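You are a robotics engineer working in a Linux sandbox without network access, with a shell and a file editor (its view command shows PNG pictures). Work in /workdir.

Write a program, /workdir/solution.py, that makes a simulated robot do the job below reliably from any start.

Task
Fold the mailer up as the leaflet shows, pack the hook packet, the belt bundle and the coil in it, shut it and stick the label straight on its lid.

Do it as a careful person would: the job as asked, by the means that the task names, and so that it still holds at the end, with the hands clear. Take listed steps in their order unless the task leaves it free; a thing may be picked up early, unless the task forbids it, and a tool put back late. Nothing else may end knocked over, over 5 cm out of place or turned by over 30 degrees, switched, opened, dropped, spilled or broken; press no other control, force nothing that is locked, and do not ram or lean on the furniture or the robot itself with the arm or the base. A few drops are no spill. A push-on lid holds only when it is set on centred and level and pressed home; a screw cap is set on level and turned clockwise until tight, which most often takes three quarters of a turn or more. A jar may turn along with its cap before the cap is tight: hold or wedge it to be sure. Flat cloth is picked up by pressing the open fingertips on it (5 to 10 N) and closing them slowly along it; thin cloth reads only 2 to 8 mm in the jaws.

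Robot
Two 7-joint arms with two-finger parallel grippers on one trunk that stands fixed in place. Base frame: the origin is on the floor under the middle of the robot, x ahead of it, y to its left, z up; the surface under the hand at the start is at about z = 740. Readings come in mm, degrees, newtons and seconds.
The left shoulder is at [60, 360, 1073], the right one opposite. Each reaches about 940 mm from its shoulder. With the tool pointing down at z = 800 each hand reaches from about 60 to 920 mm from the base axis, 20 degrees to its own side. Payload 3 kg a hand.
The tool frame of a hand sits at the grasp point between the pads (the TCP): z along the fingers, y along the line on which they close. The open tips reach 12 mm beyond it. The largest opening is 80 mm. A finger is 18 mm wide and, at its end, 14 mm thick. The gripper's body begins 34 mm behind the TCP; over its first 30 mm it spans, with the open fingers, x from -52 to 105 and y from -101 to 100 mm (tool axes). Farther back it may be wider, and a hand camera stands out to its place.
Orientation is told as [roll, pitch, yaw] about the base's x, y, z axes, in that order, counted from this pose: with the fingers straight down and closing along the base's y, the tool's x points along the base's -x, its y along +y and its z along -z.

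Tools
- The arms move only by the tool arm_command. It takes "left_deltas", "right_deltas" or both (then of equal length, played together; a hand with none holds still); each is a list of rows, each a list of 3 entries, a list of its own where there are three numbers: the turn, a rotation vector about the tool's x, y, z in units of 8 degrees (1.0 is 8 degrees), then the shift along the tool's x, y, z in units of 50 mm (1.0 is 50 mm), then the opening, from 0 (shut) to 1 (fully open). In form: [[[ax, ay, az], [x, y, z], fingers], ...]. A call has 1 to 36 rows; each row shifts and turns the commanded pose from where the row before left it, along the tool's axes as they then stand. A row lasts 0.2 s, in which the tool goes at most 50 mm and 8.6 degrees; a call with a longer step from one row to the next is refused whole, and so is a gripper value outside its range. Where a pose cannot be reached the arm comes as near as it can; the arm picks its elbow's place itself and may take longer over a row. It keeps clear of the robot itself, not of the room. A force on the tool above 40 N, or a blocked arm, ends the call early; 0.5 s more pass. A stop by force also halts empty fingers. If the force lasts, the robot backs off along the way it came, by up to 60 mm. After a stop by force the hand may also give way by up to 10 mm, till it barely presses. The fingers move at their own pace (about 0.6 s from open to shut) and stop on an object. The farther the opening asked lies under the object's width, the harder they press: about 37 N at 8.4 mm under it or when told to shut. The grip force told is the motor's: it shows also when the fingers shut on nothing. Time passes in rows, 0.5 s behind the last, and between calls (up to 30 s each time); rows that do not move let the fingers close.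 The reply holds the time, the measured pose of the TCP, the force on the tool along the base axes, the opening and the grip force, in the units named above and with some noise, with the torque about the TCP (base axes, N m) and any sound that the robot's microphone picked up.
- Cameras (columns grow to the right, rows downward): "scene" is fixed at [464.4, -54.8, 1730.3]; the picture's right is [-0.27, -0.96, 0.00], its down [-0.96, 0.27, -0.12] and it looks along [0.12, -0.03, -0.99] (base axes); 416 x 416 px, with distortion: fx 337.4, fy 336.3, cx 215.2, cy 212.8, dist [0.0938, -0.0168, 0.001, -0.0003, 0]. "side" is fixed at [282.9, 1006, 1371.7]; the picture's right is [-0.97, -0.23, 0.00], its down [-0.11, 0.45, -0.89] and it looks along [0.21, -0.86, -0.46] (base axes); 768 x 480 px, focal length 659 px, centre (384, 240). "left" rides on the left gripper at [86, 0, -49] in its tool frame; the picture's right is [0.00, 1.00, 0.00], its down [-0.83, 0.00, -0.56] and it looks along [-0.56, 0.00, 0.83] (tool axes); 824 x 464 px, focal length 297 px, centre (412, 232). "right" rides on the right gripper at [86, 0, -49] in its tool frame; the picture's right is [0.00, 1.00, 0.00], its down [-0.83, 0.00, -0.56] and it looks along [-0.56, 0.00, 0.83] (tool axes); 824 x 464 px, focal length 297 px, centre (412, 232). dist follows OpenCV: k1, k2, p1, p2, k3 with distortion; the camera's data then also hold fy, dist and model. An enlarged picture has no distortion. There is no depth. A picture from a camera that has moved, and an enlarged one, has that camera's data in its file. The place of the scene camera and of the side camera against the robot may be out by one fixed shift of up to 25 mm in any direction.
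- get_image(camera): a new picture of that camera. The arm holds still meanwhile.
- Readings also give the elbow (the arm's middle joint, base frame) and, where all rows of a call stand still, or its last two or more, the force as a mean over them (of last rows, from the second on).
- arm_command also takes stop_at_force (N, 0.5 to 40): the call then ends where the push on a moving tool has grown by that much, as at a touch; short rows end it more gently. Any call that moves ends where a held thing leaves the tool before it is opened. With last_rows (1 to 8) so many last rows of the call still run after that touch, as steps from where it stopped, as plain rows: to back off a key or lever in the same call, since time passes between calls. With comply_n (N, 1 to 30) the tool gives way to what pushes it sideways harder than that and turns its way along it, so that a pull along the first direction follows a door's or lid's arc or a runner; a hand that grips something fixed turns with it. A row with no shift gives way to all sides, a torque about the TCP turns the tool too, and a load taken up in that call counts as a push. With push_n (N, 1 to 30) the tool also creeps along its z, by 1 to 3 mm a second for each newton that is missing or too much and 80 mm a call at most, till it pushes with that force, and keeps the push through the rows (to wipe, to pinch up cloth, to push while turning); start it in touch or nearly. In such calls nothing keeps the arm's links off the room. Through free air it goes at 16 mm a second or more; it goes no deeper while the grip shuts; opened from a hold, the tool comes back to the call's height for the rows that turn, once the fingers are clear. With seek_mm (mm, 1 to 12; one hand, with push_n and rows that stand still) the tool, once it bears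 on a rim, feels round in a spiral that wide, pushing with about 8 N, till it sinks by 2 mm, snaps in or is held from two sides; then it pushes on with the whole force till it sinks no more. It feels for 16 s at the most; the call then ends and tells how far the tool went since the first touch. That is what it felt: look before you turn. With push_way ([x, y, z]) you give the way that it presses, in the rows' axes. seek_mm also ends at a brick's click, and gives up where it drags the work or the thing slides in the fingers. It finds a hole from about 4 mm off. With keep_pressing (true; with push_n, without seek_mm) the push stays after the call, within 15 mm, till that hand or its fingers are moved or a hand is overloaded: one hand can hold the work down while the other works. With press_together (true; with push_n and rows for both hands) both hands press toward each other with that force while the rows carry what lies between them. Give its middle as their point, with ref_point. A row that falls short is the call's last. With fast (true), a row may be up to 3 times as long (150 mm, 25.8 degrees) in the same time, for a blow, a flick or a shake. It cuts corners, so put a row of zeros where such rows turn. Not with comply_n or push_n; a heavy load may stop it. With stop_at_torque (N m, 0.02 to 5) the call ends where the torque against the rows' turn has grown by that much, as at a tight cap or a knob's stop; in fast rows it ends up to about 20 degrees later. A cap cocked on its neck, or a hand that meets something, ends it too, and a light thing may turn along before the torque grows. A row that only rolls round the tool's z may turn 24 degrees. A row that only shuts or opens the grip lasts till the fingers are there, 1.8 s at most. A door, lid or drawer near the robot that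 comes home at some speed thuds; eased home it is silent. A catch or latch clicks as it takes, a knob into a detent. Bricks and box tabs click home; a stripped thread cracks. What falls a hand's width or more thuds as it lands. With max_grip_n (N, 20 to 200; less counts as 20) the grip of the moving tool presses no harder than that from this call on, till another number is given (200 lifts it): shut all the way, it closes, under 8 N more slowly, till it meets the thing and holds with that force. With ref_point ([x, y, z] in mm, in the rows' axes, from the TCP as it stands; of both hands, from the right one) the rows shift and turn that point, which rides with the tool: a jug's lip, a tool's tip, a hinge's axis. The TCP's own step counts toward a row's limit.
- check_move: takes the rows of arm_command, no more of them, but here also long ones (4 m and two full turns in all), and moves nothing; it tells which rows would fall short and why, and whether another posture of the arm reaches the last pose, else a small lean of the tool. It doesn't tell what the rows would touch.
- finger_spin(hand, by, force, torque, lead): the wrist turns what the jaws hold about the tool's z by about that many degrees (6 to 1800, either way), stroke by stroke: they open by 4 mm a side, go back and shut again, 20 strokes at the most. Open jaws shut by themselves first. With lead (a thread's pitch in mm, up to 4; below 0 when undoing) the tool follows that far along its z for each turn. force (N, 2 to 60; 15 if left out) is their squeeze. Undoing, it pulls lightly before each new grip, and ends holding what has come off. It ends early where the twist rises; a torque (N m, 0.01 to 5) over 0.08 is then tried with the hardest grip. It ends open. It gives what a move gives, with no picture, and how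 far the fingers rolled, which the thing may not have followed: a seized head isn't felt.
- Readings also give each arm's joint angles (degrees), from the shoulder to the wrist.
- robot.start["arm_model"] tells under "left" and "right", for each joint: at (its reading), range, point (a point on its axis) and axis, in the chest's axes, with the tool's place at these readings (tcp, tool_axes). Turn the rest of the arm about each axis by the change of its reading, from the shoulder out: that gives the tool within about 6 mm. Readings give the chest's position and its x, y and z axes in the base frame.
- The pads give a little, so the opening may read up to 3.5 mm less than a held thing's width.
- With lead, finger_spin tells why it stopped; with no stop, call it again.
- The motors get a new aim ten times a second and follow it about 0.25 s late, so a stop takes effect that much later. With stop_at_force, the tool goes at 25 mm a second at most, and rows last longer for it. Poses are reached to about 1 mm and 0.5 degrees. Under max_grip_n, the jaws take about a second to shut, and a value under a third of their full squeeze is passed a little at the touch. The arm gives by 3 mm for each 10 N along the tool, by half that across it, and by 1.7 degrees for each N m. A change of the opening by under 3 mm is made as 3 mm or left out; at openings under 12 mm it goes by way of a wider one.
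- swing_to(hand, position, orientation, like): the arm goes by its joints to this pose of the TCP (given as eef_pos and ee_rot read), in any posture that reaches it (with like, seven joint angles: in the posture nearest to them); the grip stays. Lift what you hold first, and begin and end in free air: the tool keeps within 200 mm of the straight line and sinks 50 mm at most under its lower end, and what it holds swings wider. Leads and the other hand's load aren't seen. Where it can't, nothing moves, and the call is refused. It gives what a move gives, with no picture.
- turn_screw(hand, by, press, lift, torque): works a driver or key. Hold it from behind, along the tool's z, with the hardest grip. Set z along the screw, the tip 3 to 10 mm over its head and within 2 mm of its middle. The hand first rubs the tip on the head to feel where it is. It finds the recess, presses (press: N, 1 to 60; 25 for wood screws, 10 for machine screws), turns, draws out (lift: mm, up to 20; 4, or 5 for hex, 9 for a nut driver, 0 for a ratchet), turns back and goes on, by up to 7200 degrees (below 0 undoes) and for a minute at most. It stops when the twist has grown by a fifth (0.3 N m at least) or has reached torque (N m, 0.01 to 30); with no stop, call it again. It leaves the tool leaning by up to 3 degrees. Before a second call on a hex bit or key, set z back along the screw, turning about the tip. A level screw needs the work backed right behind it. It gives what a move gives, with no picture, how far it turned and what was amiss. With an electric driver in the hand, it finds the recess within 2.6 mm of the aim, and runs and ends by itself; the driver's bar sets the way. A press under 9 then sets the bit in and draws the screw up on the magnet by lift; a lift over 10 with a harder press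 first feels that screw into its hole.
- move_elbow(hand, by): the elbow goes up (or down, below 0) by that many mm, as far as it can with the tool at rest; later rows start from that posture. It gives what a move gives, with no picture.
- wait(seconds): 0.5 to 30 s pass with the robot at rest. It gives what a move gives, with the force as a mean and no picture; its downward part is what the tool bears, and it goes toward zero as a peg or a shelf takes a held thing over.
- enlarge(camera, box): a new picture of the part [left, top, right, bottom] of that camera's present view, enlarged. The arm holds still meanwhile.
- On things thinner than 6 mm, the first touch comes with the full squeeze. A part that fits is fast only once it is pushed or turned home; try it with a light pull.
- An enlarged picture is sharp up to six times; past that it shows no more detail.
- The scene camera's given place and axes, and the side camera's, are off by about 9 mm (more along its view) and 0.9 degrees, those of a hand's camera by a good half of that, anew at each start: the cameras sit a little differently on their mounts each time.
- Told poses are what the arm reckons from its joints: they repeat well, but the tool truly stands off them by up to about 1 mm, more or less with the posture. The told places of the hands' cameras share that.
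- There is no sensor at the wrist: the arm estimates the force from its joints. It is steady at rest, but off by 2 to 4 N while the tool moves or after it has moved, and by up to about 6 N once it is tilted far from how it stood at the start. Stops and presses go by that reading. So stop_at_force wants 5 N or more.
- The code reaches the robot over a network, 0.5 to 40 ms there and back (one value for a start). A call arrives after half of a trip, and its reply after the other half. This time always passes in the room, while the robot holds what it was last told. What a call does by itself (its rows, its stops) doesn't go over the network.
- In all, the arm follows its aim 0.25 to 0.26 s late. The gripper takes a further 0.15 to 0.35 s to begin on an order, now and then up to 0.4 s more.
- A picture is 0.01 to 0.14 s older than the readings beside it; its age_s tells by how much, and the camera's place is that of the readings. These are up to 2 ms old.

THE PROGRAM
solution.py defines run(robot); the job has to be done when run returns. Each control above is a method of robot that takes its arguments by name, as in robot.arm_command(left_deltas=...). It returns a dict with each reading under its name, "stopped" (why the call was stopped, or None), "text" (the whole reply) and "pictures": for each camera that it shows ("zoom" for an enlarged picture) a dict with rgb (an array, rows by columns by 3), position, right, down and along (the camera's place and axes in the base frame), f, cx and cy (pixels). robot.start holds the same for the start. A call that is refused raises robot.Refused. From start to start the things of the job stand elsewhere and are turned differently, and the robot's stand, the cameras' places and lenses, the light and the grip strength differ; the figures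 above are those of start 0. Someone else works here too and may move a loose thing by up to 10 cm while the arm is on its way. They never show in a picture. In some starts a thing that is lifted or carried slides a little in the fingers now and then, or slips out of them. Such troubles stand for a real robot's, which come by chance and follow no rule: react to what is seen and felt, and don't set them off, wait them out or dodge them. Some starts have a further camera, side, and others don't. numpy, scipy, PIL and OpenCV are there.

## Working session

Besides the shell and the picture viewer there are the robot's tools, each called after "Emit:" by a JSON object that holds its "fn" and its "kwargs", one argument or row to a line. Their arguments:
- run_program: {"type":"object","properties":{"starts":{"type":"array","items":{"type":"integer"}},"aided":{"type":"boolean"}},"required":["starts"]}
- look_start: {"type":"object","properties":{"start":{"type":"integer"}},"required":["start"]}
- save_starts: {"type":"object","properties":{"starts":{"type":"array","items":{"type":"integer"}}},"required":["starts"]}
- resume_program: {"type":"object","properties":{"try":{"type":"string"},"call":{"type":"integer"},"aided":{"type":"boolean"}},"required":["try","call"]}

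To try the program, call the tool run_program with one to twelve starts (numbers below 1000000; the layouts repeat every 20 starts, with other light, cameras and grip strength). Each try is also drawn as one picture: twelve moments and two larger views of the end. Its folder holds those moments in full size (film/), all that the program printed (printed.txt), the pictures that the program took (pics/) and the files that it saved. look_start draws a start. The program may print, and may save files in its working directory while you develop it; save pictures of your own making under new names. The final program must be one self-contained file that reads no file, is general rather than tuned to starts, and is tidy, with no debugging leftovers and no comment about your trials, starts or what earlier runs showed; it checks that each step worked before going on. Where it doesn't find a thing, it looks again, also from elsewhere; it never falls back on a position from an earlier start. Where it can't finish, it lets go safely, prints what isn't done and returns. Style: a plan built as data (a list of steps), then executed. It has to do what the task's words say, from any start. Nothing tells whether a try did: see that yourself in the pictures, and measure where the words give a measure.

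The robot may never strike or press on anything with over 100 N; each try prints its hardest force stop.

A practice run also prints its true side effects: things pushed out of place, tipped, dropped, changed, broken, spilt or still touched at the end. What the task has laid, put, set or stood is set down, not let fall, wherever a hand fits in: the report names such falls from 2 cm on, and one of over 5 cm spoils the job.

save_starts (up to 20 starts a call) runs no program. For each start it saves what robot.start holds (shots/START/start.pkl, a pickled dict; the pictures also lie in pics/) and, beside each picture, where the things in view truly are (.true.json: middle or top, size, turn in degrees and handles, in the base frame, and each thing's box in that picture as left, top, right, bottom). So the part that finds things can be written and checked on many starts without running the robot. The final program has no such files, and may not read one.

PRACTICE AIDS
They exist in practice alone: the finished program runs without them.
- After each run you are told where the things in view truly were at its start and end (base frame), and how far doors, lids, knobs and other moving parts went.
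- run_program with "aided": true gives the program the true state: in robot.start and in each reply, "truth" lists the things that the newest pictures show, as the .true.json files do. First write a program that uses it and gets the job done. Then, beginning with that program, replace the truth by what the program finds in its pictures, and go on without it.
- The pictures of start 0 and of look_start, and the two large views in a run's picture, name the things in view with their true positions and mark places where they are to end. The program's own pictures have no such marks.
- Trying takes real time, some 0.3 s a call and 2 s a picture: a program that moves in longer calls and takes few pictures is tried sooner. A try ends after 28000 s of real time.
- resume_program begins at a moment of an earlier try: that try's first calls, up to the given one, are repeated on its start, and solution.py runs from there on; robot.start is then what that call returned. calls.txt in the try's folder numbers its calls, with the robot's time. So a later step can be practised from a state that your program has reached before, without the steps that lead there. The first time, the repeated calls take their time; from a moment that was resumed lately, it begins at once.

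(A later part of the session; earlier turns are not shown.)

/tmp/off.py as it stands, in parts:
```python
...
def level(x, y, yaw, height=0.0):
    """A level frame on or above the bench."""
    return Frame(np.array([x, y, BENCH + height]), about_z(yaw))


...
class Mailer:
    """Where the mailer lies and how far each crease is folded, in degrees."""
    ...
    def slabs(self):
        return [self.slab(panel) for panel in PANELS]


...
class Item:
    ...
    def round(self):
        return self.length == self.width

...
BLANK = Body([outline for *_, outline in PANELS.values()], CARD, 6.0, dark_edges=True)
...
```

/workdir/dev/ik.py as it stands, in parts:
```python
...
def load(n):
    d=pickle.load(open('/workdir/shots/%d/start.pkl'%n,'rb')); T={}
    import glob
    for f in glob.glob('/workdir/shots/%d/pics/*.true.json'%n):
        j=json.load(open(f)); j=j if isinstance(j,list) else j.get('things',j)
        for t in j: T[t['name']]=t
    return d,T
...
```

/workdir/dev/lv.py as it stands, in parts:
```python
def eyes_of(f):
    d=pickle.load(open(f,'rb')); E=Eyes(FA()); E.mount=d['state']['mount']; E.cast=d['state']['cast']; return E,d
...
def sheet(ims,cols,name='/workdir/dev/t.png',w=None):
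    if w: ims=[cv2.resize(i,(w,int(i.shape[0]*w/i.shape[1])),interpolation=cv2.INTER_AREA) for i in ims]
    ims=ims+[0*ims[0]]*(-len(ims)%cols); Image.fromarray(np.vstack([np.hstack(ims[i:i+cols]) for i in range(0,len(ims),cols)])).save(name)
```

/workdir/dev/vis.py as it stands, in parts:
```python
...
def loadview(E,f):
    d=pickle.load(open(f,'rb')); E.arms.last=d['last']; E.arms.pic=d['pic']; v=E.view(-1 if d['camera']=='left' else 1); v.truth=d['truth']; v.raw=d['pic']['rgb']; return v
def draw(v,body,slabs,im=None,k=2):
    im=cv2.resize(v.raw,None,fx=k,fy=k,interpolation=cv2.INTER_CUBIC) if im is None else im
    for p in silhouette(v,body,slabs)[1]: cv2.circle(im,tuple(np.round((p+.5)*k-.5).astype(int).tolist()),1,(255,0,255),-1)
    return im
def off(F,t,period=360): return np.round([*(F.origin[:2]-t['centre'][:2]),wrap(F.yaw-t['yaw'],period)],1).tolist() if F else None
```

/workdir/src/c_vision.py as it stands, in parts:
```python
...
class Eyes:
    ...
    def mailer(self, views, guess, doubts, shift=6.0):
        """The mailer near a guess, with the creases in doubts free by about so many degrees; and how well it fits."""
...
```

```bash
cd /workdir; for s in 8 13 7; do echo "#### $s"; dev/L 078_start$s 15 80 170 | grep -v "^   J"; done
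```

```text
#### 8
== 15 shut the lid
320 823.0  L[-2,-2,2] w79.6 J[127,31,-118,137,46,67,-107] >460,-10,741 y-89 t0 
321 823.8  R[1,-3,0] w80.0 J[-86,62,109,137,-49,70,-38] >460,-10,741 y-89 t0 
322 828.4 take:317/hold_side L[0,-2,2] w39.5 J[131,70,-64,144,111,28,-19] >460,-10,741 y-89 t0 
323 831.3 take:318/hold_side L[0,-2,2] w9.2 J[131,70,-64,144,111,28,-19] >460,-12,741 y-89 t0 
324 832.3 hold_side:1420/shut_lid L[0,-1,2] w9.2 J[131,70,-64,144,112,28,-21] >460,-11,742 y-90 t0 
325 833.6 bear_down:312/hold_side L[1,-2,17] w9.2 m6 J[130,70,-64,144,112,28,-21] >460,-11,742 y-90 t0 
326 836.6 shut_lid:1481 L[0,-3,18] w9.2 m6 J[130,70,-64,144,112,28,-21] R[-1,-2,0] w55.0 J[-14,67,67,68,-36,102,-43] >460,-11,741 y-90 t0 
327 840.9 shut_lid:1482 L[0,-3,17] w9.2 m6 J[130,70,-64,144,112,28,-21] R[-2,0,3] w38.0 J[-31,62,74,104,-36,85,-32] >460,-11,741 y-90 t0 li=3 fl=119
328 843.1 leave:327/shut_lid L[0,-2,2] w40.3 m6 J[130,70,-64,144,112,28,-21] >460,-11,741 y-90 t0 
329 844.4 leave:328/shut_lid L[1,-2,1] w40.3 J[140,63,-70,151,102,25,-14] >460,-11,741 y-90 t0 
330 846.6 shut_lid:1485 L[-1,-1,2] w40.3 J[146,56,-122,163,50,66,-38] >460,-11,741 y-90 t0 
331 852.2 shut_lid:1488 R[-2,-4,4] w38.4 J[-29,32,68,146,-110,48,38] >463,-11,741 y-90 t0 ba=91 li=64 fl=115
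332 854.4 shut_lid:1489 R[1,0,4] w77.9 J[-38,40,74,142,-74,44,3] >455,-12,741 y-93 t0 fl=106
333 857.3 shut_lid:1490 R[-1,-3,7] w77.7 m3 J[-36,45,69,140,-69,46,-3] >455,-12,741 y-93 t0 li=92 fl=88
334 867.9 wait:331/shut_lid R[-1,-3,7] w77.7 J[-36,45,69,140,-69,46,-3] >455,-12,741 y-93 t0 
335 869.2 shut_lid:1492 R[-1,-1,0] w77.7 J[-49,43,88,141,-57,54,-10] >455,-12,741 y-93 t0 
336 872.5 views:871/look L[-1,-1,1] w80.0 J[139,23,-128,138,37,61,-100] R[1,-2,0] w77.7 J[-86,61,109,137,-48,69,-40] >455,-12,741 y-93 t0 
LOOK True [0.97] 1.2s at [453.9, -13.2, -92.8] off [-1.1, -1.2, 0.2] tilt 0 | li 110/92 | true fr=89 ba=91 li=92 fl=88 Lw=94 Lfe=90 Lbe=90 Lo=90 Lt=85 Li=94 Rw=93 Rfe=90 
== 16 stick the label on
339 874.8  R[1,-2,0] w77.7 J[-86,62,109,137,-49,70,-39] >455,-12,741 y-93 t0 
340 876.7 stick_label:1550 L[0,-2,2] w80.0 J[133,30,-137,145,23,60,-112] >455,-12,741 y-93 t0 
341 879.4 views:871/peel_label R[0,-1,0] w77.7 J[-132,65,104,156,-70,76,-41] >455,-12,741 y-93 t0 
343 884.8 peel_label:1518/stick_label R[1,-2,2] w63.8 J[-121,5,116,164,-82,56,14] >455,-12,741 y-93 t0 
344 890.0 peel_label:1519/stick_label R[1,-2,-1] w63.8 J[-120,-7,115,159,-79,46,13] >455,-12,741 y-93 t0 
345 894.5 peel_label:1520/stick_label R[9,-7,7] w0.4 m4 J[-118,-8,115,162,-80,45,18] >455,-12,741 y-93 t0 
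346 897.9 peel_label:1521/stick_label R[-2,-2,0] w0.4 J[-125,20,120,157,-81,70,0] >455,-12,741 y-93 t0 
348 903.7 lay_label:1535/stick_label R[-1,-4,0] w0.4 J[-84,-26,139,122,-39,72,11] >455,-12,741 y-93 t0 
349 909.6 lay_label:1536/stick_label R[0,-2,4] w0.4 J[-97,-41,143,108,-1,76,-44] >449,-10,741 y-93 t0 
350 911.8 lay_label:1538/stick_label R[1,-1,0] w24.4 J[-95,-44,140,107,1,76,-46] >449,-11,741 y-92 t0 
351 914.1 lay_label:1539/stick_label R[-5,-6,15] w24.4 m5 J[-95,-45,140,106,2,76,-46] >449,-11,741 y-92 t0 
352 918.7 lay_label:1540/stick_label R[5,-2,13] w64.7 m6 J[-92,-43,139,109,2,75,-44] >453,-11,741 y-94 t0 
353 919.8 lay_label:1541/stick_label R[-2,-2,0] w64.3 J[-91,-38,138,110,-1,79,-45] >452,-11,741 y-94 t0 
354 925.4 lay_label:1544/stick_label R[1,-2,-2] w19.9 J[-83,-26,130,137,40,32,17] >452,-11,741 y-94 t0 
355 927.9 lay_label:1544/stick_label R[0,-1,-1] w19.9 J[-86,-29,130,134,41,34,15] >452,-11,741 y-94 t0 
356 930.5 lay_label:1544/stick_label R[0,-2,-1] w19.9 J[-90,-31,132,131,41,35,14] >452,-11,741 y-94 t0 
357 933.0 lay_label:1544/stick_label R[-1,0,0] w19.9 J[-92,-33,132,127,42,37,12] >453,-11,741 y-94 t0 
358 934.6 lay_label:1545/stick_label R[-1,0,-1] w79.8 J[-72,-17,112,134,24,42,26] >453,-11,741 y-94 t0 
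359 938.3 views:871/stick_label R[0,-1,-1] w79.8 J[-85,-21,128,122,4,59,-46] >453,-11,741 y-94 t0 
!! [-0.60772783 -7.58165192 -0.81444773]
361 940.9 views:871/look L[0,-1,3] w80.0 J[140,24,-129,138,38,61,-100] R[1,0,0] w79.8 J[-103,36,118,141,-22,55,-58] >453,-11,741 y-94 t0 
LOOK True [0.97] 0.9s at [451.3, -13.0, -94.1] off [-1.7, -2.0, -0.1] tilt 0 |  | true fr=89 ba=91 li=92 fl=88 Lw=94 Lfe=90 Lbe=90 Lo=90 Lt=85 Li=94 Rw=93 Rfe=90 Rbe=90 R
   label [446.0, -31.0, 810.0] -94.0 3 believed 
!! ok to step 16
#### 13
== 15 shut the lid
335 839.7  L[2,1,1] w79.7 J[127,31,-119,137,46,66,-107] >461,-11,741 y-90 t0 
336 840.5  R[2,3,2] w80.1 J[-86,62,109,137,-49,70,-39] >461,-11,741 y-90 t0 
337 845.0 take:317/hold_side L[4,0,2] w39.8 J[131,70,-64,144,111,28,-19] >461,-11,741 y-90 t0 
338 848.0 take:318/hold_side L[4,0,2] w9.4 J[131,70,-64,144,111,28,-19] >461,-13,741 y-89 t0 
339 848.9 hold_side:1420/shut_lid L[4,-1,1] w9.4 J[130,70,-64,144,112,28,-21] >461,-11,742 y-90 t0 
340 850.3 bear_down:312/hold_side L[3,-2,17] w9.4 m6 J[130,70,-64,144,112,28,-21] >461,-11,742 y-90 t0 
341 853.2 shut_lid:1481 L[2,-3,18] w9.4 m6 J[130,70,-64,144,112,28,-21] R[0,2,4] w55.1 J[-14,67,68,68,-37,102,-43] >461,-11,741 y-90 t0 
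342 857.6 shut_lid:1482 L[3,-2,17] w9.4 m6 J[130,70,-64,144,112,28,-21] R[-1,0,6] w38.4 J[-31,62,74,103,-36,86,-32] >461,-11,741 y-90 t0 li=5 fl=119
343 859.7 leave:327/shut_lid L[3,0,2] w40.5 m6 J[130,70,-64,144,112,28,-21] R[-1,0,6] w38.4 J[-31,62,74,103,-36,86,-32] >461,-11,741 y-90 t0 
344 861.1 leave:328/shut_lid L[3,-1,-1] w40.5 J[140,63,-70,151,102,25,-14] R[-1,0,7] w38.4 J[-31,62,74,103,-36,86,-32] >461,-11,741 y-90 t0 
345 863.1 shut_lid:1485 L[2,0,0] w40.5 J[147,56,-122,163,50,66,-37] R[-1,2,7] w38.4 J[-31,62,74,103,-36,86,-32] >461,-11,741 y-90 t0 
346 868.7 shut_lid:1488 R[3,2,5] w38.8 J[-30,32,68,146,-110,48,38] >464,-11,741 y-90 t0 ba=91 li=64 fl=114
347 870.9 shut_lid:1489 R[4,1,4] w78.4 J[-39,41,74,142,-75,44,3] >457,-12,741 y-92 t0 fl=106
348 873.8 shut_lid:1490 R[0,-1,12] w77.9 m3 J[-36,46,70,140,-70,46,-3] >457,-13,741 y-92 t0 li=92 fl=88
349 884.3 wait:331/shut_lid R[0,-1,11] w77.9 J[-36,46,70,140,-70,46,-3] >457,-13,741 y-92 t0 
350 885.7 shut_lid:1492 R[0,2,2] w78.0 J[-49,43,88,141,-57,54,-10] >457,-13,741 y-92 t0 
351 888.8 views:871/look L[1,1,0] w80.1 J[139,23,-128,138,37,61,-101] R[2,3,0] w78.0 J[-86,61,109,137,-48,70,-39] >457,-13,741 y-92 t0 
LOOK True [0.97] 1.1s at [455.6, -13.8, -91.8] off [-1.4, -0.8, 0.2] tilt 0 | li 120/92 | true fr=89 ba=91 li=92 fl=88 Lw=94 Lfe=90 Lbe=90 Lo=90 Lt=88 Li=92 Rw=94 Rfe=90 
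== 16 stick the label on
354 891.0  R[2,3,0] w78.0 J[-86,61,109,137,-48,70,-39] >457,-13,741 y-92 t0 
355 892.9 stick_label:1550 L[2,0,0] w80.1 J[134,31,-137,146,24,60,-112] >457,-13,741 y-92 t0 
356 895.0 views:871/peel_label R[2,2,4] w78.0 J[-83,52,87,128,-63,69,-39] >457,-13,741 y-92 t0 
358 899.4 peel_label:1518/stick_label R[0,2,1] w63.9 J[-87,50,77,144,-110,43,-6] >457,-13,741 y-92 t0 
359 904.6 peel_label:1519/stick_label R[-3,2,6] w64.1 J[-83,53,73,140,-110,43,-7] >457,-13,741 y-92 t0 
360 909.1 peel_label:1520/stick_label R[10,0,14] w1.7 m5 J[-84,53,73,144,-115,44,-2] >457,-13,741 y-92 t0 
361 912.5 peel_label:1521/stick_label R[1,2,0] w0.3 J[-87,49,84,137,-94,44,-18] >457,-13,741 y-92 t0 
363 917.9 lay_label:1535/stick_label R[2,2,1] w0.3 J[-41,24,88,145,-100,52,35] >457,-13,741 y-92 t0 
364 924.2 lay_label:1536/stick_label R[4,1,18] w0.3 m6 J[-34,54,73,130,-63,57,-8] >446,-13,741 y-92 t0 
365 926.4 lay_label:1538/stick_label R[0,3,0] w24.5 J[-33,55,71,128,-63,57,-9] >443,-13,741 y-92 t0 
366 928.5 lay_label:1539/stick_label R[-2,1,11] w24.0 m4 J[-32,55,70,128,-64,56,-8] >443,-13,741 y-92 t0 
367 933.1 lay_label:1540/stick_label R[4,4,10] w64.6 m4 J[-33,54,71,131,-65,54,-6] >445,-13,741 y-92 t0 Rt=84
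368 934.2 lay_label:1541/stick_label R[1,3,1] w64.3 J[-37,52,78,132,-59,58,-8] >444,-13,741 y-92 t0 
369 939.4 lay_label:1544/stick_label R[1,3,3] w20.6 J[-25,37,62,135,-56,40,82] >444,-13,741 y-92 t0 
370 941.9 lay_label:1544/stick_label R[1,3,-1] w20.6 J[-25,39,61,132,-56,42,80] >444,-13,741 y-92 t0 
371 944.5 lay_label:1544/stick_label R[0,2,2] w20.6 J[-24,41,60,129,-56,43,78] >444,-13,741 y-92 t0 
372 947.0 lay_label:1544/stick_label R[2,0,2] w20.6 J[-23,42,59,126,-55,44,75] >444,-13,741 y-92 t0 
373 948.5 lay_label:1545/stick_label R[2,2,3] w79.6 J[-38,32,78,132,-43,50,71] >444,-13,741 y-92 t0 
374 952.3 views:871/stick_label R[0,2,2] w79.6 J[-24,45,78,117,-54,82,-8] >444,-13,741 y-92 t0 
!! [-1.52839698 -0.01794619  0.77348752]
376 954.8 views:871/look L[2,0,0] w80.1 J[141,24,-129,138,37,61,-100] R[2,2,2] w79.6 J[-85,67,109,137,-52,74,-37] >444,-13,741 y-92 t0 
LOOK True [0.97] 1.0s at [443.0, -13.7, -92.1] off [-1.0, -0.7, -0.1] tilt 0 |  | true fr=89 ba=91 li=92 fl=88 Lw=94 Lfe=90 Lbe=90 Lo=90 Lt=88 Li=92 Rw=94 Rfe=90 Rbe=90 R
   label [444.0, -32.0, 810.0] -92.0 3 believed 
!! ok to step 16
#### 7
== 15 shut the lid
327 811.6  L[0,1,1] w80.0 J[126,31,-117,136,46,67,-107] >465,-10,741 y-89 t0 
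328 812.4  R[1,1,1] w80.0 J[-85,61,108,136,-49,70,-39] >465,-10,741 y-89 t0 
329 817.0 take:317/hold_side L[0,2,3] w40.2 J[130,70,-64,143,110,27,-19] >465,-10,741 y-89 t0 
330 819.7 take:318/hold_side L[0,2,3] w9.4 J[130,70,-64,143,110,27,-19] >465,-11,741 y-89 t0 
331 820.6 hold_side:1420/shut_lid L[-1,1,3] w9.4 J[130,70,-64,143,111,28,-21] >465,-11,742 y-90 t0 
332 821.9 bear_down:312/hold_side L[-2,0,18] w9.4 m6 J[130,70,-64,143,112,28,-21] >466,-11,741 y-90 t0 
333 824.8 shut_lid:1481 L[-3,1,17] w9.4 m6 J[130,70,-64,143,112,28,-21] R[0,1,2] w55.0 J[-13,68,68,67,-37,102,-43] >466,-11,741 y-90 t0 
334 829.2 shut_lid:1482 L[-2,1,17] w9.4 m6 J[130,70,-64,143,112,28,-21] R[-1,0,4] w39.0 m2 J[-30,62,74,102,-36,86,-33] >466,-11,741 y-90 t0 li=6 fl=118 Rw=93
335 831.3 leave:327/shut_lid L[-1,2,2] w39.4 m6 J[130,70,-64,143,112,28,-21] >466,-11,741 y-90 t0 Li=95
336 832.6 leave:328/shut_lid L[2,1,0] w39.4 J[139,63,-70,150,102,26,-14] >466,-11,741 y-90 t0 
337 835.3 shut_lid:1485 L[1,0,1] w39.4 J[145,55,-121,162,50,66,-38] >466,-11,741 y-90 t0 
338 840.8 shut_lid:1488 R[1,0,4] w39.4 J[-29,32,68,145,-110,48,37] >471,-11,741 y-90 t0 ba=91 li=66 fl=108
339 842.9 shut_lid:1489 R[1,3,3] w78.0 J[-38,40,73,142,-74,43,2] >462,-12,741 y-93 t0 fl=106
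340 845.9 shut_lid:1490 R[1,0,10] w78.0 m3 J[-36,46,69,139,-69,46,-3] >462,-12,741 y-93 t0 li=92 fl=88
341 856.4 wait:331/shut_lid R[1,0,10] w78.0 J[-36,46,69,139,-69,46,-3] >462,-12,741 y-93 t0 
342 857.7 shut_lid:1492 R[1,3,0] w77.6 J[-49,43,88,141,-57,54,-10] >462,-12,741 y-93 t0 
343 861.6 views:871/look L[0,1,1] w79.6 J[138,22,-127,137,37,60,-101] R[0,2,-1] w77.6 J[-86,60,108,136,-48,69,-40] >462,-12,741 y-93 t0 
LOOK True [0.95] 1.2s at [460.5, -13.0, -92.5] off [-1.5, -1.0, 0.5] tilt 0 | li 117/92 | true fr=89 ba=91 li=92 fl=88 Lw=93 Lfe=90 Lbe=90 Lo=90 Lt=85 Li=95 Rw=93 Rfe=90 
== 16 stick the label on
346 863.8  R[0,2,-1] w77.6 J[-86,60,108,136,-48,69,-40] >462,-12,741 y-93 t0 
347 865.7 stick_label:1550 L[1,-1,2] w79.6 J[132,29,-135,144,23,60,-112] >462,-12,741 y-93 t0 
348 868.2 views:871/peel_label R[0,1,1] w77.6 J[-58,59,75,99,-64,74,-62] >462,-12,741 y-93 t0 
350 872.7 peel_label:1518/stick_label R[3,0,1] w64.0 J[-69,60,68,121,-99,37,-36] >462,-12,741 y-93 t0 
351 877.8 peel_label:1519/stick_label R[-4,0,3] w64.0 J[-65,64,66,115,-98,38,-39] >462,-12,741 y-93 t0 
352 882.3 peel_label:1520/stick_label R[3,0,1] w0.4 J[-68,63,65,120,-102,37,-35] >462,-12,741 y-93 t0 
353 885.7 peel_label:1521/stick_label R[1,1,-1] w0.4 J[-65,60,74,111,-86,44,-47] >462,-12,741 y-93 t0 
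355 891.7 lay_label:1535/stick_label R[2,2,0] w0.4 J[-39,24,86,144,-100,52,35] >462,-12,741 y-93 t0 
356 898.1 lay_label:1536/stick_label R[1,0,0] w0.4 J[-33,54,71,129,-63,56,-7] >460,-12,741 y-93 t0 
357 900.2 lay_label:1538/stick_label R[2,-1,-1] w24.6 J[-32,55,71,128,-62,56,-8] >461,-12,741 y-92 t0 
358 902.3 lay_label:1539/stick_label R[-1,0,8] w23.8 m3 J[-32,56,70,127,-64,56,-8] >461,-12,741 y-92 t0 
359 906.8 lay_label:1540/stick_label R[5,2,6] w64.0 m3 J[-32,55,71,130,-64,55,-6] >463,-12,741 y-92 t0 
360 908.0 lay_label:1541/stick_label R[0,2,-1] w63.6 J[-37,52,78,131,-59,59,-8] >462,-12,741 y-92 t0 
361 913.1 lay_label:1544/stick_label R[0,0,-1] w19.9 J[-24,37,62,134,-55,40,82] >462,-12,741 y-92 t0 
362 915.6 lay_label:1544/stick_label R[0,1,0] w19.9 J[-24,39,61,132,-55,42,80] >462,-12,741 y-92 t0 
363 918.1 lay_label:1544/stick_label R[2,2,-1] w19.9 J[-24,41,60,128,-55,44,78] >463,-12,741 y-92 t0 
364 920.7 lay_label:1544/stick_label R[0,0,-1] w19.9 J[-23,42,58,125,-54,45,75] >462,-12,741 y-92 t0 
365 922.2 lay_label:1545/stick_label R[-1,1,0] w79.6 J[-37,32,78,131,-43,50,72] >462,-12,741 y-92 t0 
366 925.9 views:871/stick_label R[1,1,2] w79.6 J[-23,45,77,116,-54,82,-8] >462,-12,741 y-92 t0 
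!! [-0.20033635  4.1726716   0.04606716]
368 928.5 views:871/look L[1,2,1] w79.6 J[140,23,-128,137,37,60,-100] R[0,0,0] w79.6 J[-84,67,109,136,-52,74,-37] >462,-12,741 y-92 t0 
LOOK True [0.94] 0.8s at [460.9, -13.2, -92.2] off [-1.1, -1.2, -0.2] tilt 0 |  | true fr=89 ba=91 li=92 fl=88 Lw=93 Lfe=90 Lbe=90 Lo=90 Lt=85 Li=95 Rw=93 Rfe=90 Rbe=90 R
   label [464.0, -32.0, 810.0] -93.0 3 believed 
!! ok to step 16
```

```bash
cd /workdir; cat dev/tile.py; cat dev/lv.py; cat dev/vis.py; ls runs/078_start11/pics | tail -12; ls runs/078_start8/pics | tail -12
```

```text
import sys,glob,numpy as np
from PIL import Image
# tile.py cols width names... (names inside the newest run, or paths)
import os
run=os.environ.get('RUN') or sorted(glob.glob('/workdir/runs/*'),key=os.path.getmtime)[-1]
cols=int(sys.argv[1]); w=int(sys.argv[2]); fs=[]
for n in sys.argv[3:]:
    fs+= sorted(glob.glob(n)) if n.startswith('/') else sorted(glob.glob(f'{run}/{n}.png'))
from PIL import ImageDraw
ims=[]
for f in fs:
    i=Image.open(f).convert('RGB'); i=i.resize((w,int(i.height*w/i.width)),Image.LANCZOS); ImageDraw.Draw(i).text((3,3),os.path.basename(f)[:-4],fill=(255,0,0)); ims.append(i)
rows=[ims[i:i+cols] for i in range(0,len(ims),cols)]
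H=[max(i.height for i in r) for r in rows]
o=Image.new('RGB',(cols*w,sum(H)))
for k,r in enumerate(rows):
    for j,i in enumerate(r): o.paste(i,(j*w,sum(H[:k])))
o.save('/workdir/dev/t.png'); print(run,len(fs),o.size)
def eyes_of(f):
    d=pickle.load(open(f,'rb')); E=Eyes(FA()); E.mount=d['state']['mount']; E.cast=d['state']['cast']; return E,d
def trueM(d,E):
    m=d['truth']['mailer']; return Mailer(level(*m['centre'][:2],m['yaw']),{})
def sheet(ims,cols,name='/workdir/dev/t.png',w=None):
    if w: ims=[cv2.resize(i,(w,int(i.shape[0]*w/i.shape[1])),interpolation=cv2.INTER_AREA) for i in ims]
    ims=ims+[0*ims[0]]*(-len(ims)%cols); Image.fromarray(np.vstack([np.hstack(ims[i:i+cols]) for i in range(0,len(ims),cols)])).save(name)
import pickle,glob,time
from PIL import Image
class FA(Arms):
    def __init__(s): s.last={}
    def picture(s,camera,box=None): return s.pic
def loadview(E,f):
    d=pickle.load(open(f,'rb')); E.arms.last=d['last']; E.arms.pic=d['pic']; v=E.view(-1 if d['camera']=='left' else 1); v.truth=d['truth']; v.raw=d['pic']['rgb']; return v
def draw(v,body,slabs,im=None,k=2):
    im=cv2.resize(v.raw,None,fx=k,fy=k,interpolation=cv2.INTER_CUBIC) if im is None else im
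    for p in silhouette(v,body,slabs)[1]: cv2.circle(im,tuple(np.round((p+.5)*k-.5).astype(int).tolist()),1,(255,0,255),-1)
    return im
def off(F,t,period=360): return np.round([*(F.origin[:2]-t['centre'][:2]),wrap(F.yaw-t['yaw'],period)],1).tolist() if F else None
403_left.json
403_left.png
404_right.json
404_right.png
412_left.json
412_left.png
413_right.json
413_right.png
420_left.json
420_left.png
421_right.json
421_right.png
386_right.json
386_right.png
390_right.json
390_right.png
396_right.json
396_right.png
409_right.json
409_right.png
411_left.json
411_left.png
412_right.json
412_right.png
```

```bash
cd /workdir; python3 - <<'E'
from PIL import Image
import glob
ims=[]
for s in (8,13,7):
    fs=sorted(glob.glob(f'runs/078_start{s}/pics/*_right.png'))
    print(fs[-4:])
    i=Image.open(fs[-2]).convert('RGB').crop((262,100,562,370)).resize((600,540),Image.LANCZOS); ims.append(i)
fs=sorted(glob.glob('runs/078_start11/pics/*.png'))
o=Image.new('RGB',(1800,540+500))
for k,i in enumerate(ims): o.paste(i,(600*k,0))
for k,f in enumerate(fs[-6:-4]): o.paste(Image.open(f).convert('RGB').resize((888,500)),(900*k,540))
o.save('dev/t.png')
E
```

```text
['runs/078_start8/pics/390_right.png', 'runs/078_start8/pics/396_right.png', 'runs/078_start8/pics/409_right.png', 'runs/078_start8/pics/412_right.png']
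['runs/078_start13/pics/408_right.png', 'runs/078_start13/pics/413_right.png', 'runs/078_start13/pics/427_right.png', 'runs/078_start13/pics/430_right.png']
['runs/078_start7/pics/397_right.png', 'runs/078_start7/pics/402_right.png', 'runs/078_start7/pics/416_right.png', 'runs/078_start7/pics/419_right.png']
```

View /workdir/dev/t.png

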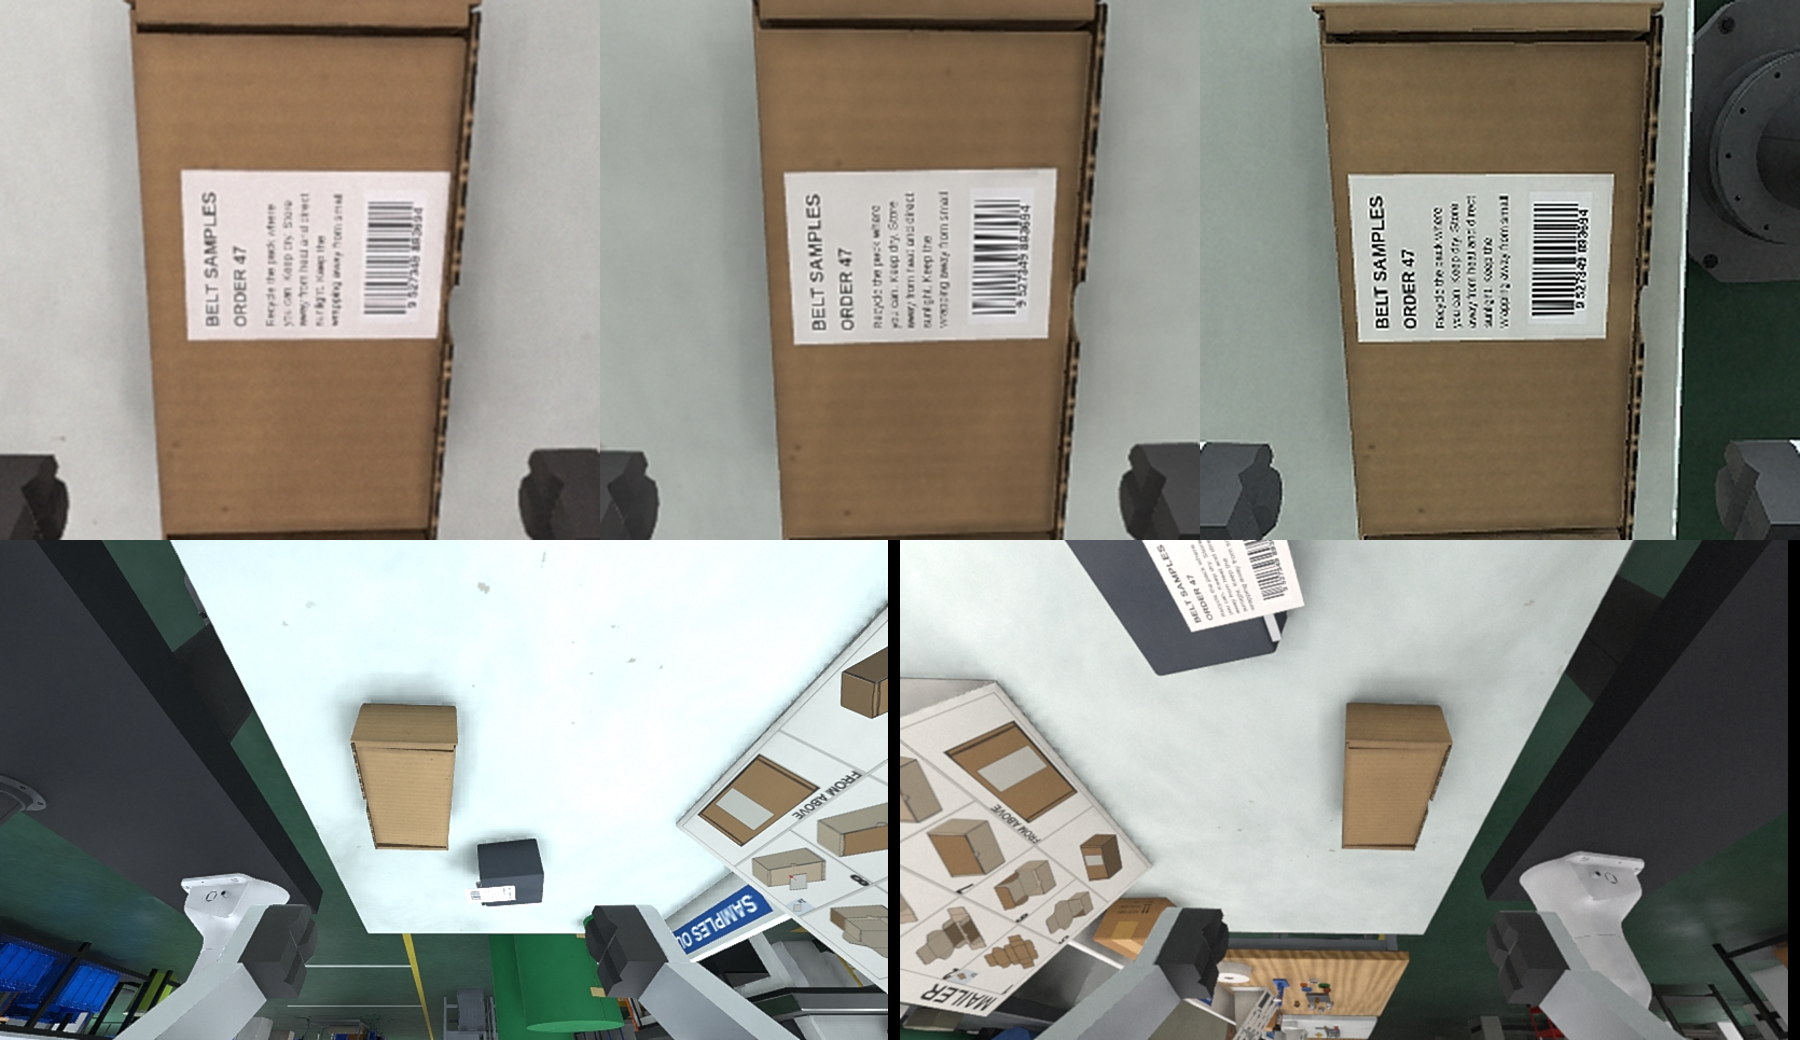

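```bash
cd /workdir; cat dev/off.sh; ls runs/078_start11/v | tail -8; dev/off.sh src/c_vision.py dev/vis.py dev/lv.py <<'E'
ims=[]
for run in ('078_start11','078_start8','078_start13','078_start7','076_start0'):
    fs=[f for f in sorted(glob.glob(f'/workdir/runs/{run}/v/*.pkl')) if pickle.load(open(f,'rb'))['tag']=='shut the lid'][:2]
    E,d=eyes_of(fs[0]); vs=[loadview(E,f) for f in fs]; st=d['state']
    g=Mailer(level(st['frame'][0],st['frame'][1],st['frame'][3]),st['folds'])
    print(run,{k:round(v) for k,v in st['folds'].items()})
    for lid in (92,86,80,70,50):
        g.folds['lid']=lid
        m,sh=E.mailer(vs,g,{}); print('  ',lid,round(sh,2),off(m.frame,d['truth']['mailer']))
        if lid==92 and run in('078_start11','078_start8'): ims+=[draw(v,BLANK,m.slabs(),k=3)[300:1000,800:1600] for v in vs]
sheet(ims,2)
E
```

```text
#!/bin/bash
cd /workdir; cat src/a_motion.py src/b_model.py dev/coll.py "$@" - > /tmp/off.py; python3 /tmp/off.py
0333.pkl
0334.pkl
0352.pkl
0353.pkl
0360.pkl
0361.pkl
0368.pkl
0369.pkl
078_start11 {'front': 88, 'back': 91, 'lid': 92, ('back ear', -1): 75, ('back ear', 1): 87, ('front ear', -1): 89, ('front ear', 1): 93, ('outer', 1): 90, ('top', 1): 90, ('inner', 1): 90, ('outer', -1): 89, ('top', -1): 90, ('inner', -1): 90, ('wing', -1): 90, ('wing', 1): 92, 'flap': 88}
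   92 0.94 [-0.4, -0.9, 0.1]
   86 0.93 [-0.4, -0.9, 0.1]
   80 0.75 [0.2, -1.3, 0.4]
   70 0.58 [0.2, -1.5, 0.5]
   50 0.57 [-0.8, -0.1, 0.1]
078_start8 {'front': 88, 'back': 89, 'lid': 92, ('back ear', -1): 79, ('back ear', 1): 84, ('front ear', -1): 94, ('front ear', 1): 92, ('outer', 1): 90, ('top', 1): 90, ('inner', 1): 90, ('outer', -1): 90, ('top', -1): 90, ('inner', -1): 90, ('wing', -1): 93, ('wing', 1): 91, 'flap': 88}
   92 0.97 [-1.2, -1.2, 0.2]
   86 0.97 [-1.2, -1.1, 0.2]
   80 0.88 [-0.9, -1.3, 0.3]
   70 0.58 [-0.4, -1.5, 0.3]
   50 0.62 [-1.6, -0.6, 0.4]
078_start13 {'front': 88, 'back': 89, 'lid': 92, ('back ear', -1): 82, ('back ear', 1): 76, ('front ear', -1): 92, ('front ear', 1): 94, ('outer', 1): 90, ('top', 1): 90, ('inner', 1): 90, ('outer', -1): 90, ('top', -1): 90, ('inner', -1): 90, ('wing', -1): 92, ('wing', 1): 93, 'flap': 88}
   92 0.95 [-1.6, -0.9, 0.2]
   86 0.95 [-1.6, -0.9, 0.2]
   80 0.79 [-1.4, -0.8, 0.3]
   70 0.43 [-0.9, -0.9, 0.3]
   50 0.54 [-2.0, -0.4, 0.2]
078_start7 {'front': 88, 'back': 89, 'lid': 92, ('back ear', -1): 77, ('back ear', 1): 75, ('front ear', -1): 92, ('front ear', 1): 91, ('outer', 1): 90, ('top', 1): 90, ('inner', 1): 90, ('outer', -1): 90, ('top', -1): 90, ('inner', -1): 90, ('wing', -1): 91, ('wing', 1): 96, 'flap': 88}
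   92 0.93 [-1.6, -1.0, 0.6]
   86 0.94 [-1.6, -0.9, 0.6]
   80 0.86 [-1.5, -1.1, 0.6]
   70 0.59 [-1.3, -1.3, 0.7]
   50 0.55 [-2.0, -0.8, 0.5]
076_start0 {('front ear', -1): 90, ('back ear', -1): 90, ('outer', -1): 90, ('top', -1): 94, ('inner', -1): 86, ('back ear', 1): 90, ('outer', 1): 90, ('top', 1): 88, ('inner', 1): 91, 'back': 90, ('wing', 1): 93, ('front ear', 1): 90, 'front': 90, 'lid': 92, 'flap': 88, ('wing', -1): 94}
   92 0.9 [-0.6, -1.2, 0.4]
   86 0.96 [-0.5, -1.2, 0.4]
   80 0.83 [0.2, -1.4, 0.5]
   70 0.55 [0.1, -1.5, 0.5]
   50 0.63 [-0.6, -1.1, 0.4]
```

View /workdir/dev/t.png

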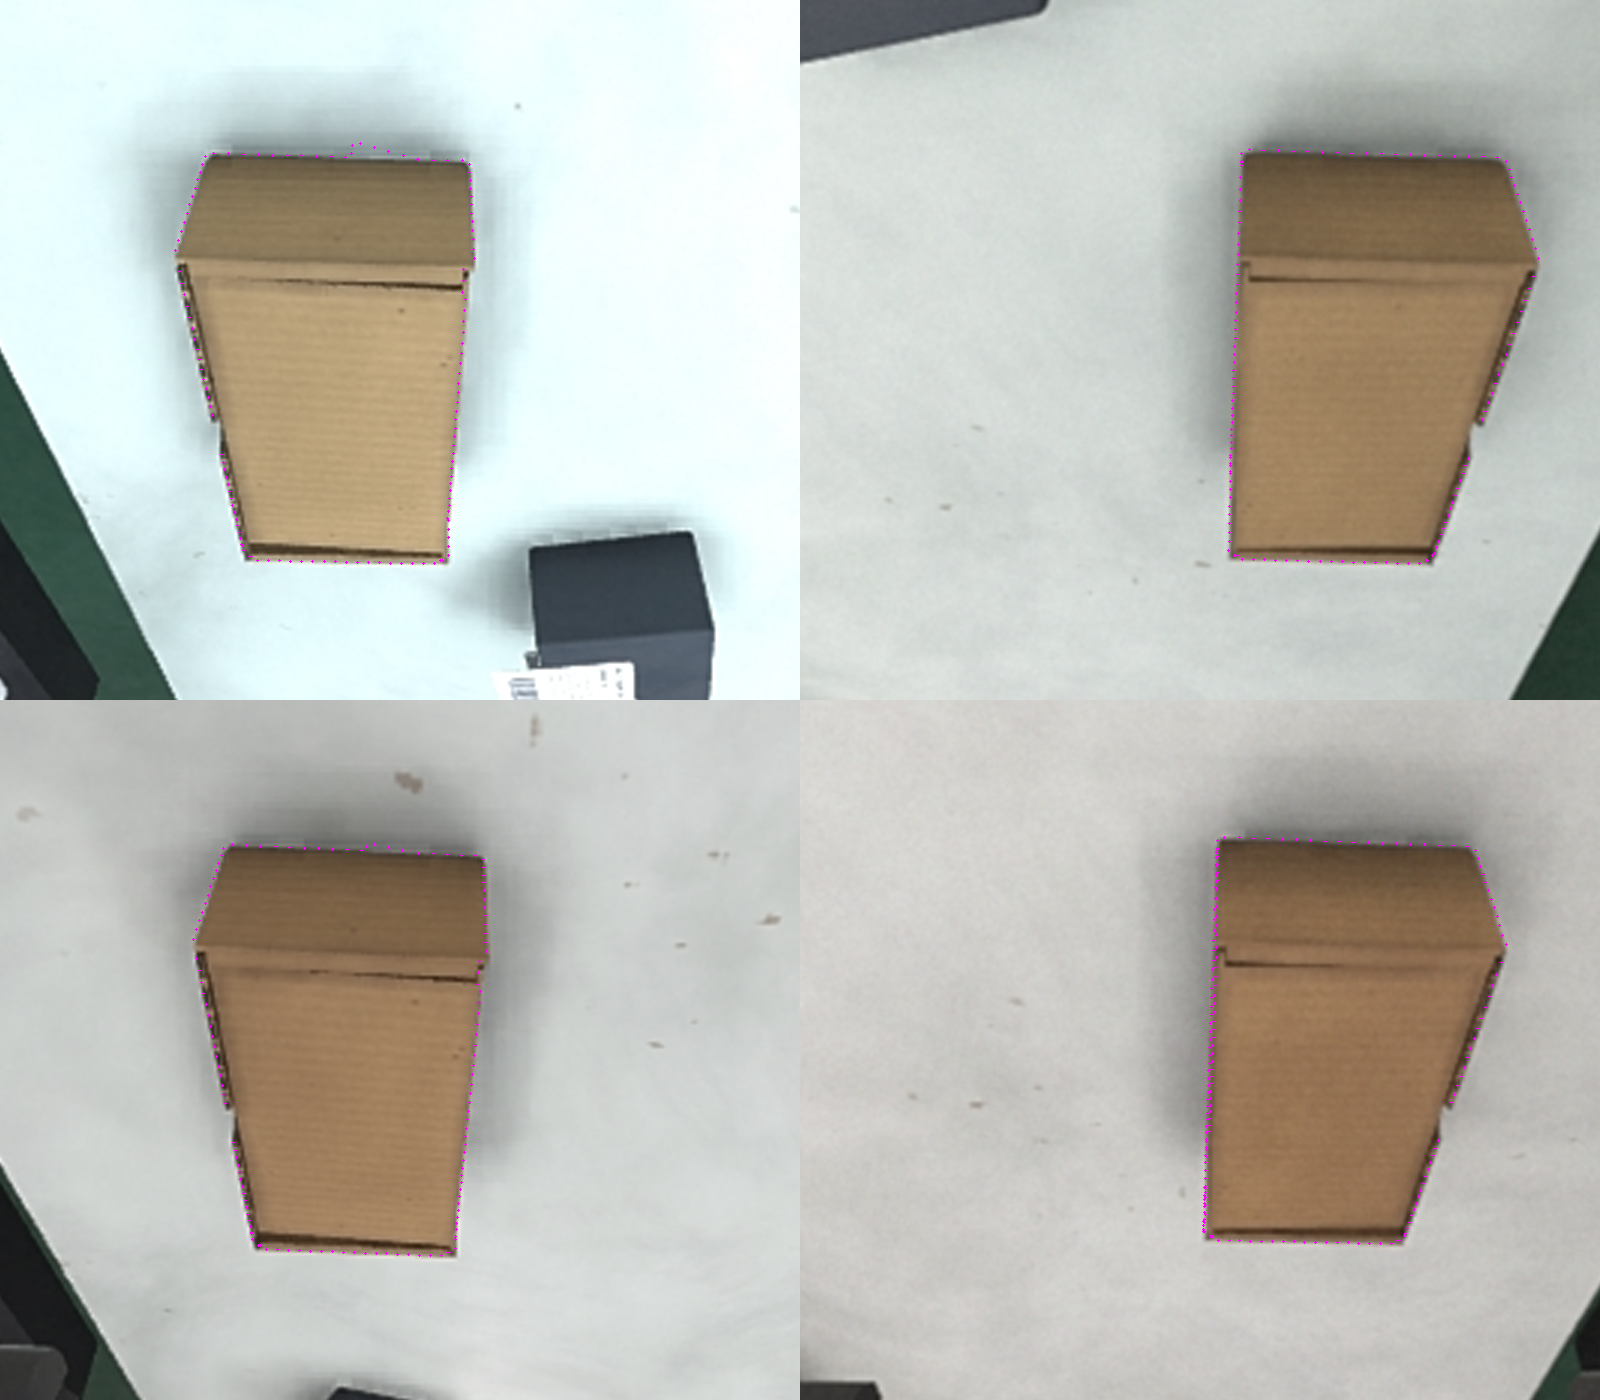

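```bash
cd /workdir; python3 - <<'E'
from PIL import Image
import glob
ims=[]
for s in (8,13,7):
    fs=sorted(glob.glob(f'runs/078_start{s}/pics/*_right.png'))
    ims+= [Image.open(fs[-4]).convert('RGB'),Image.open(fs[-3]).convert('RGB')]
o=Image.new('RGB',(1648,464*3))
for k,i in enumerate(ims): o.paste(i,(824*(k%2),464*(k//2)))
o.save('dev/t.png')
ims=[]
for s in range(20):
    f=glob.glob(f'shots/{s}/pics/*scene.png')
    ims.append(Image.open(f[0]).convert('RGB').crop((100,20,320,150)).resize((440,260),Image.LANCZOS))
o=Image.new('RGB',(440*4,260*5))
for k,i in enumerate(ims): o.paste(i,(440*(k%4),260*(k//4)))
o.save('dev/t2.png')
E
```

```text
(no output)
```

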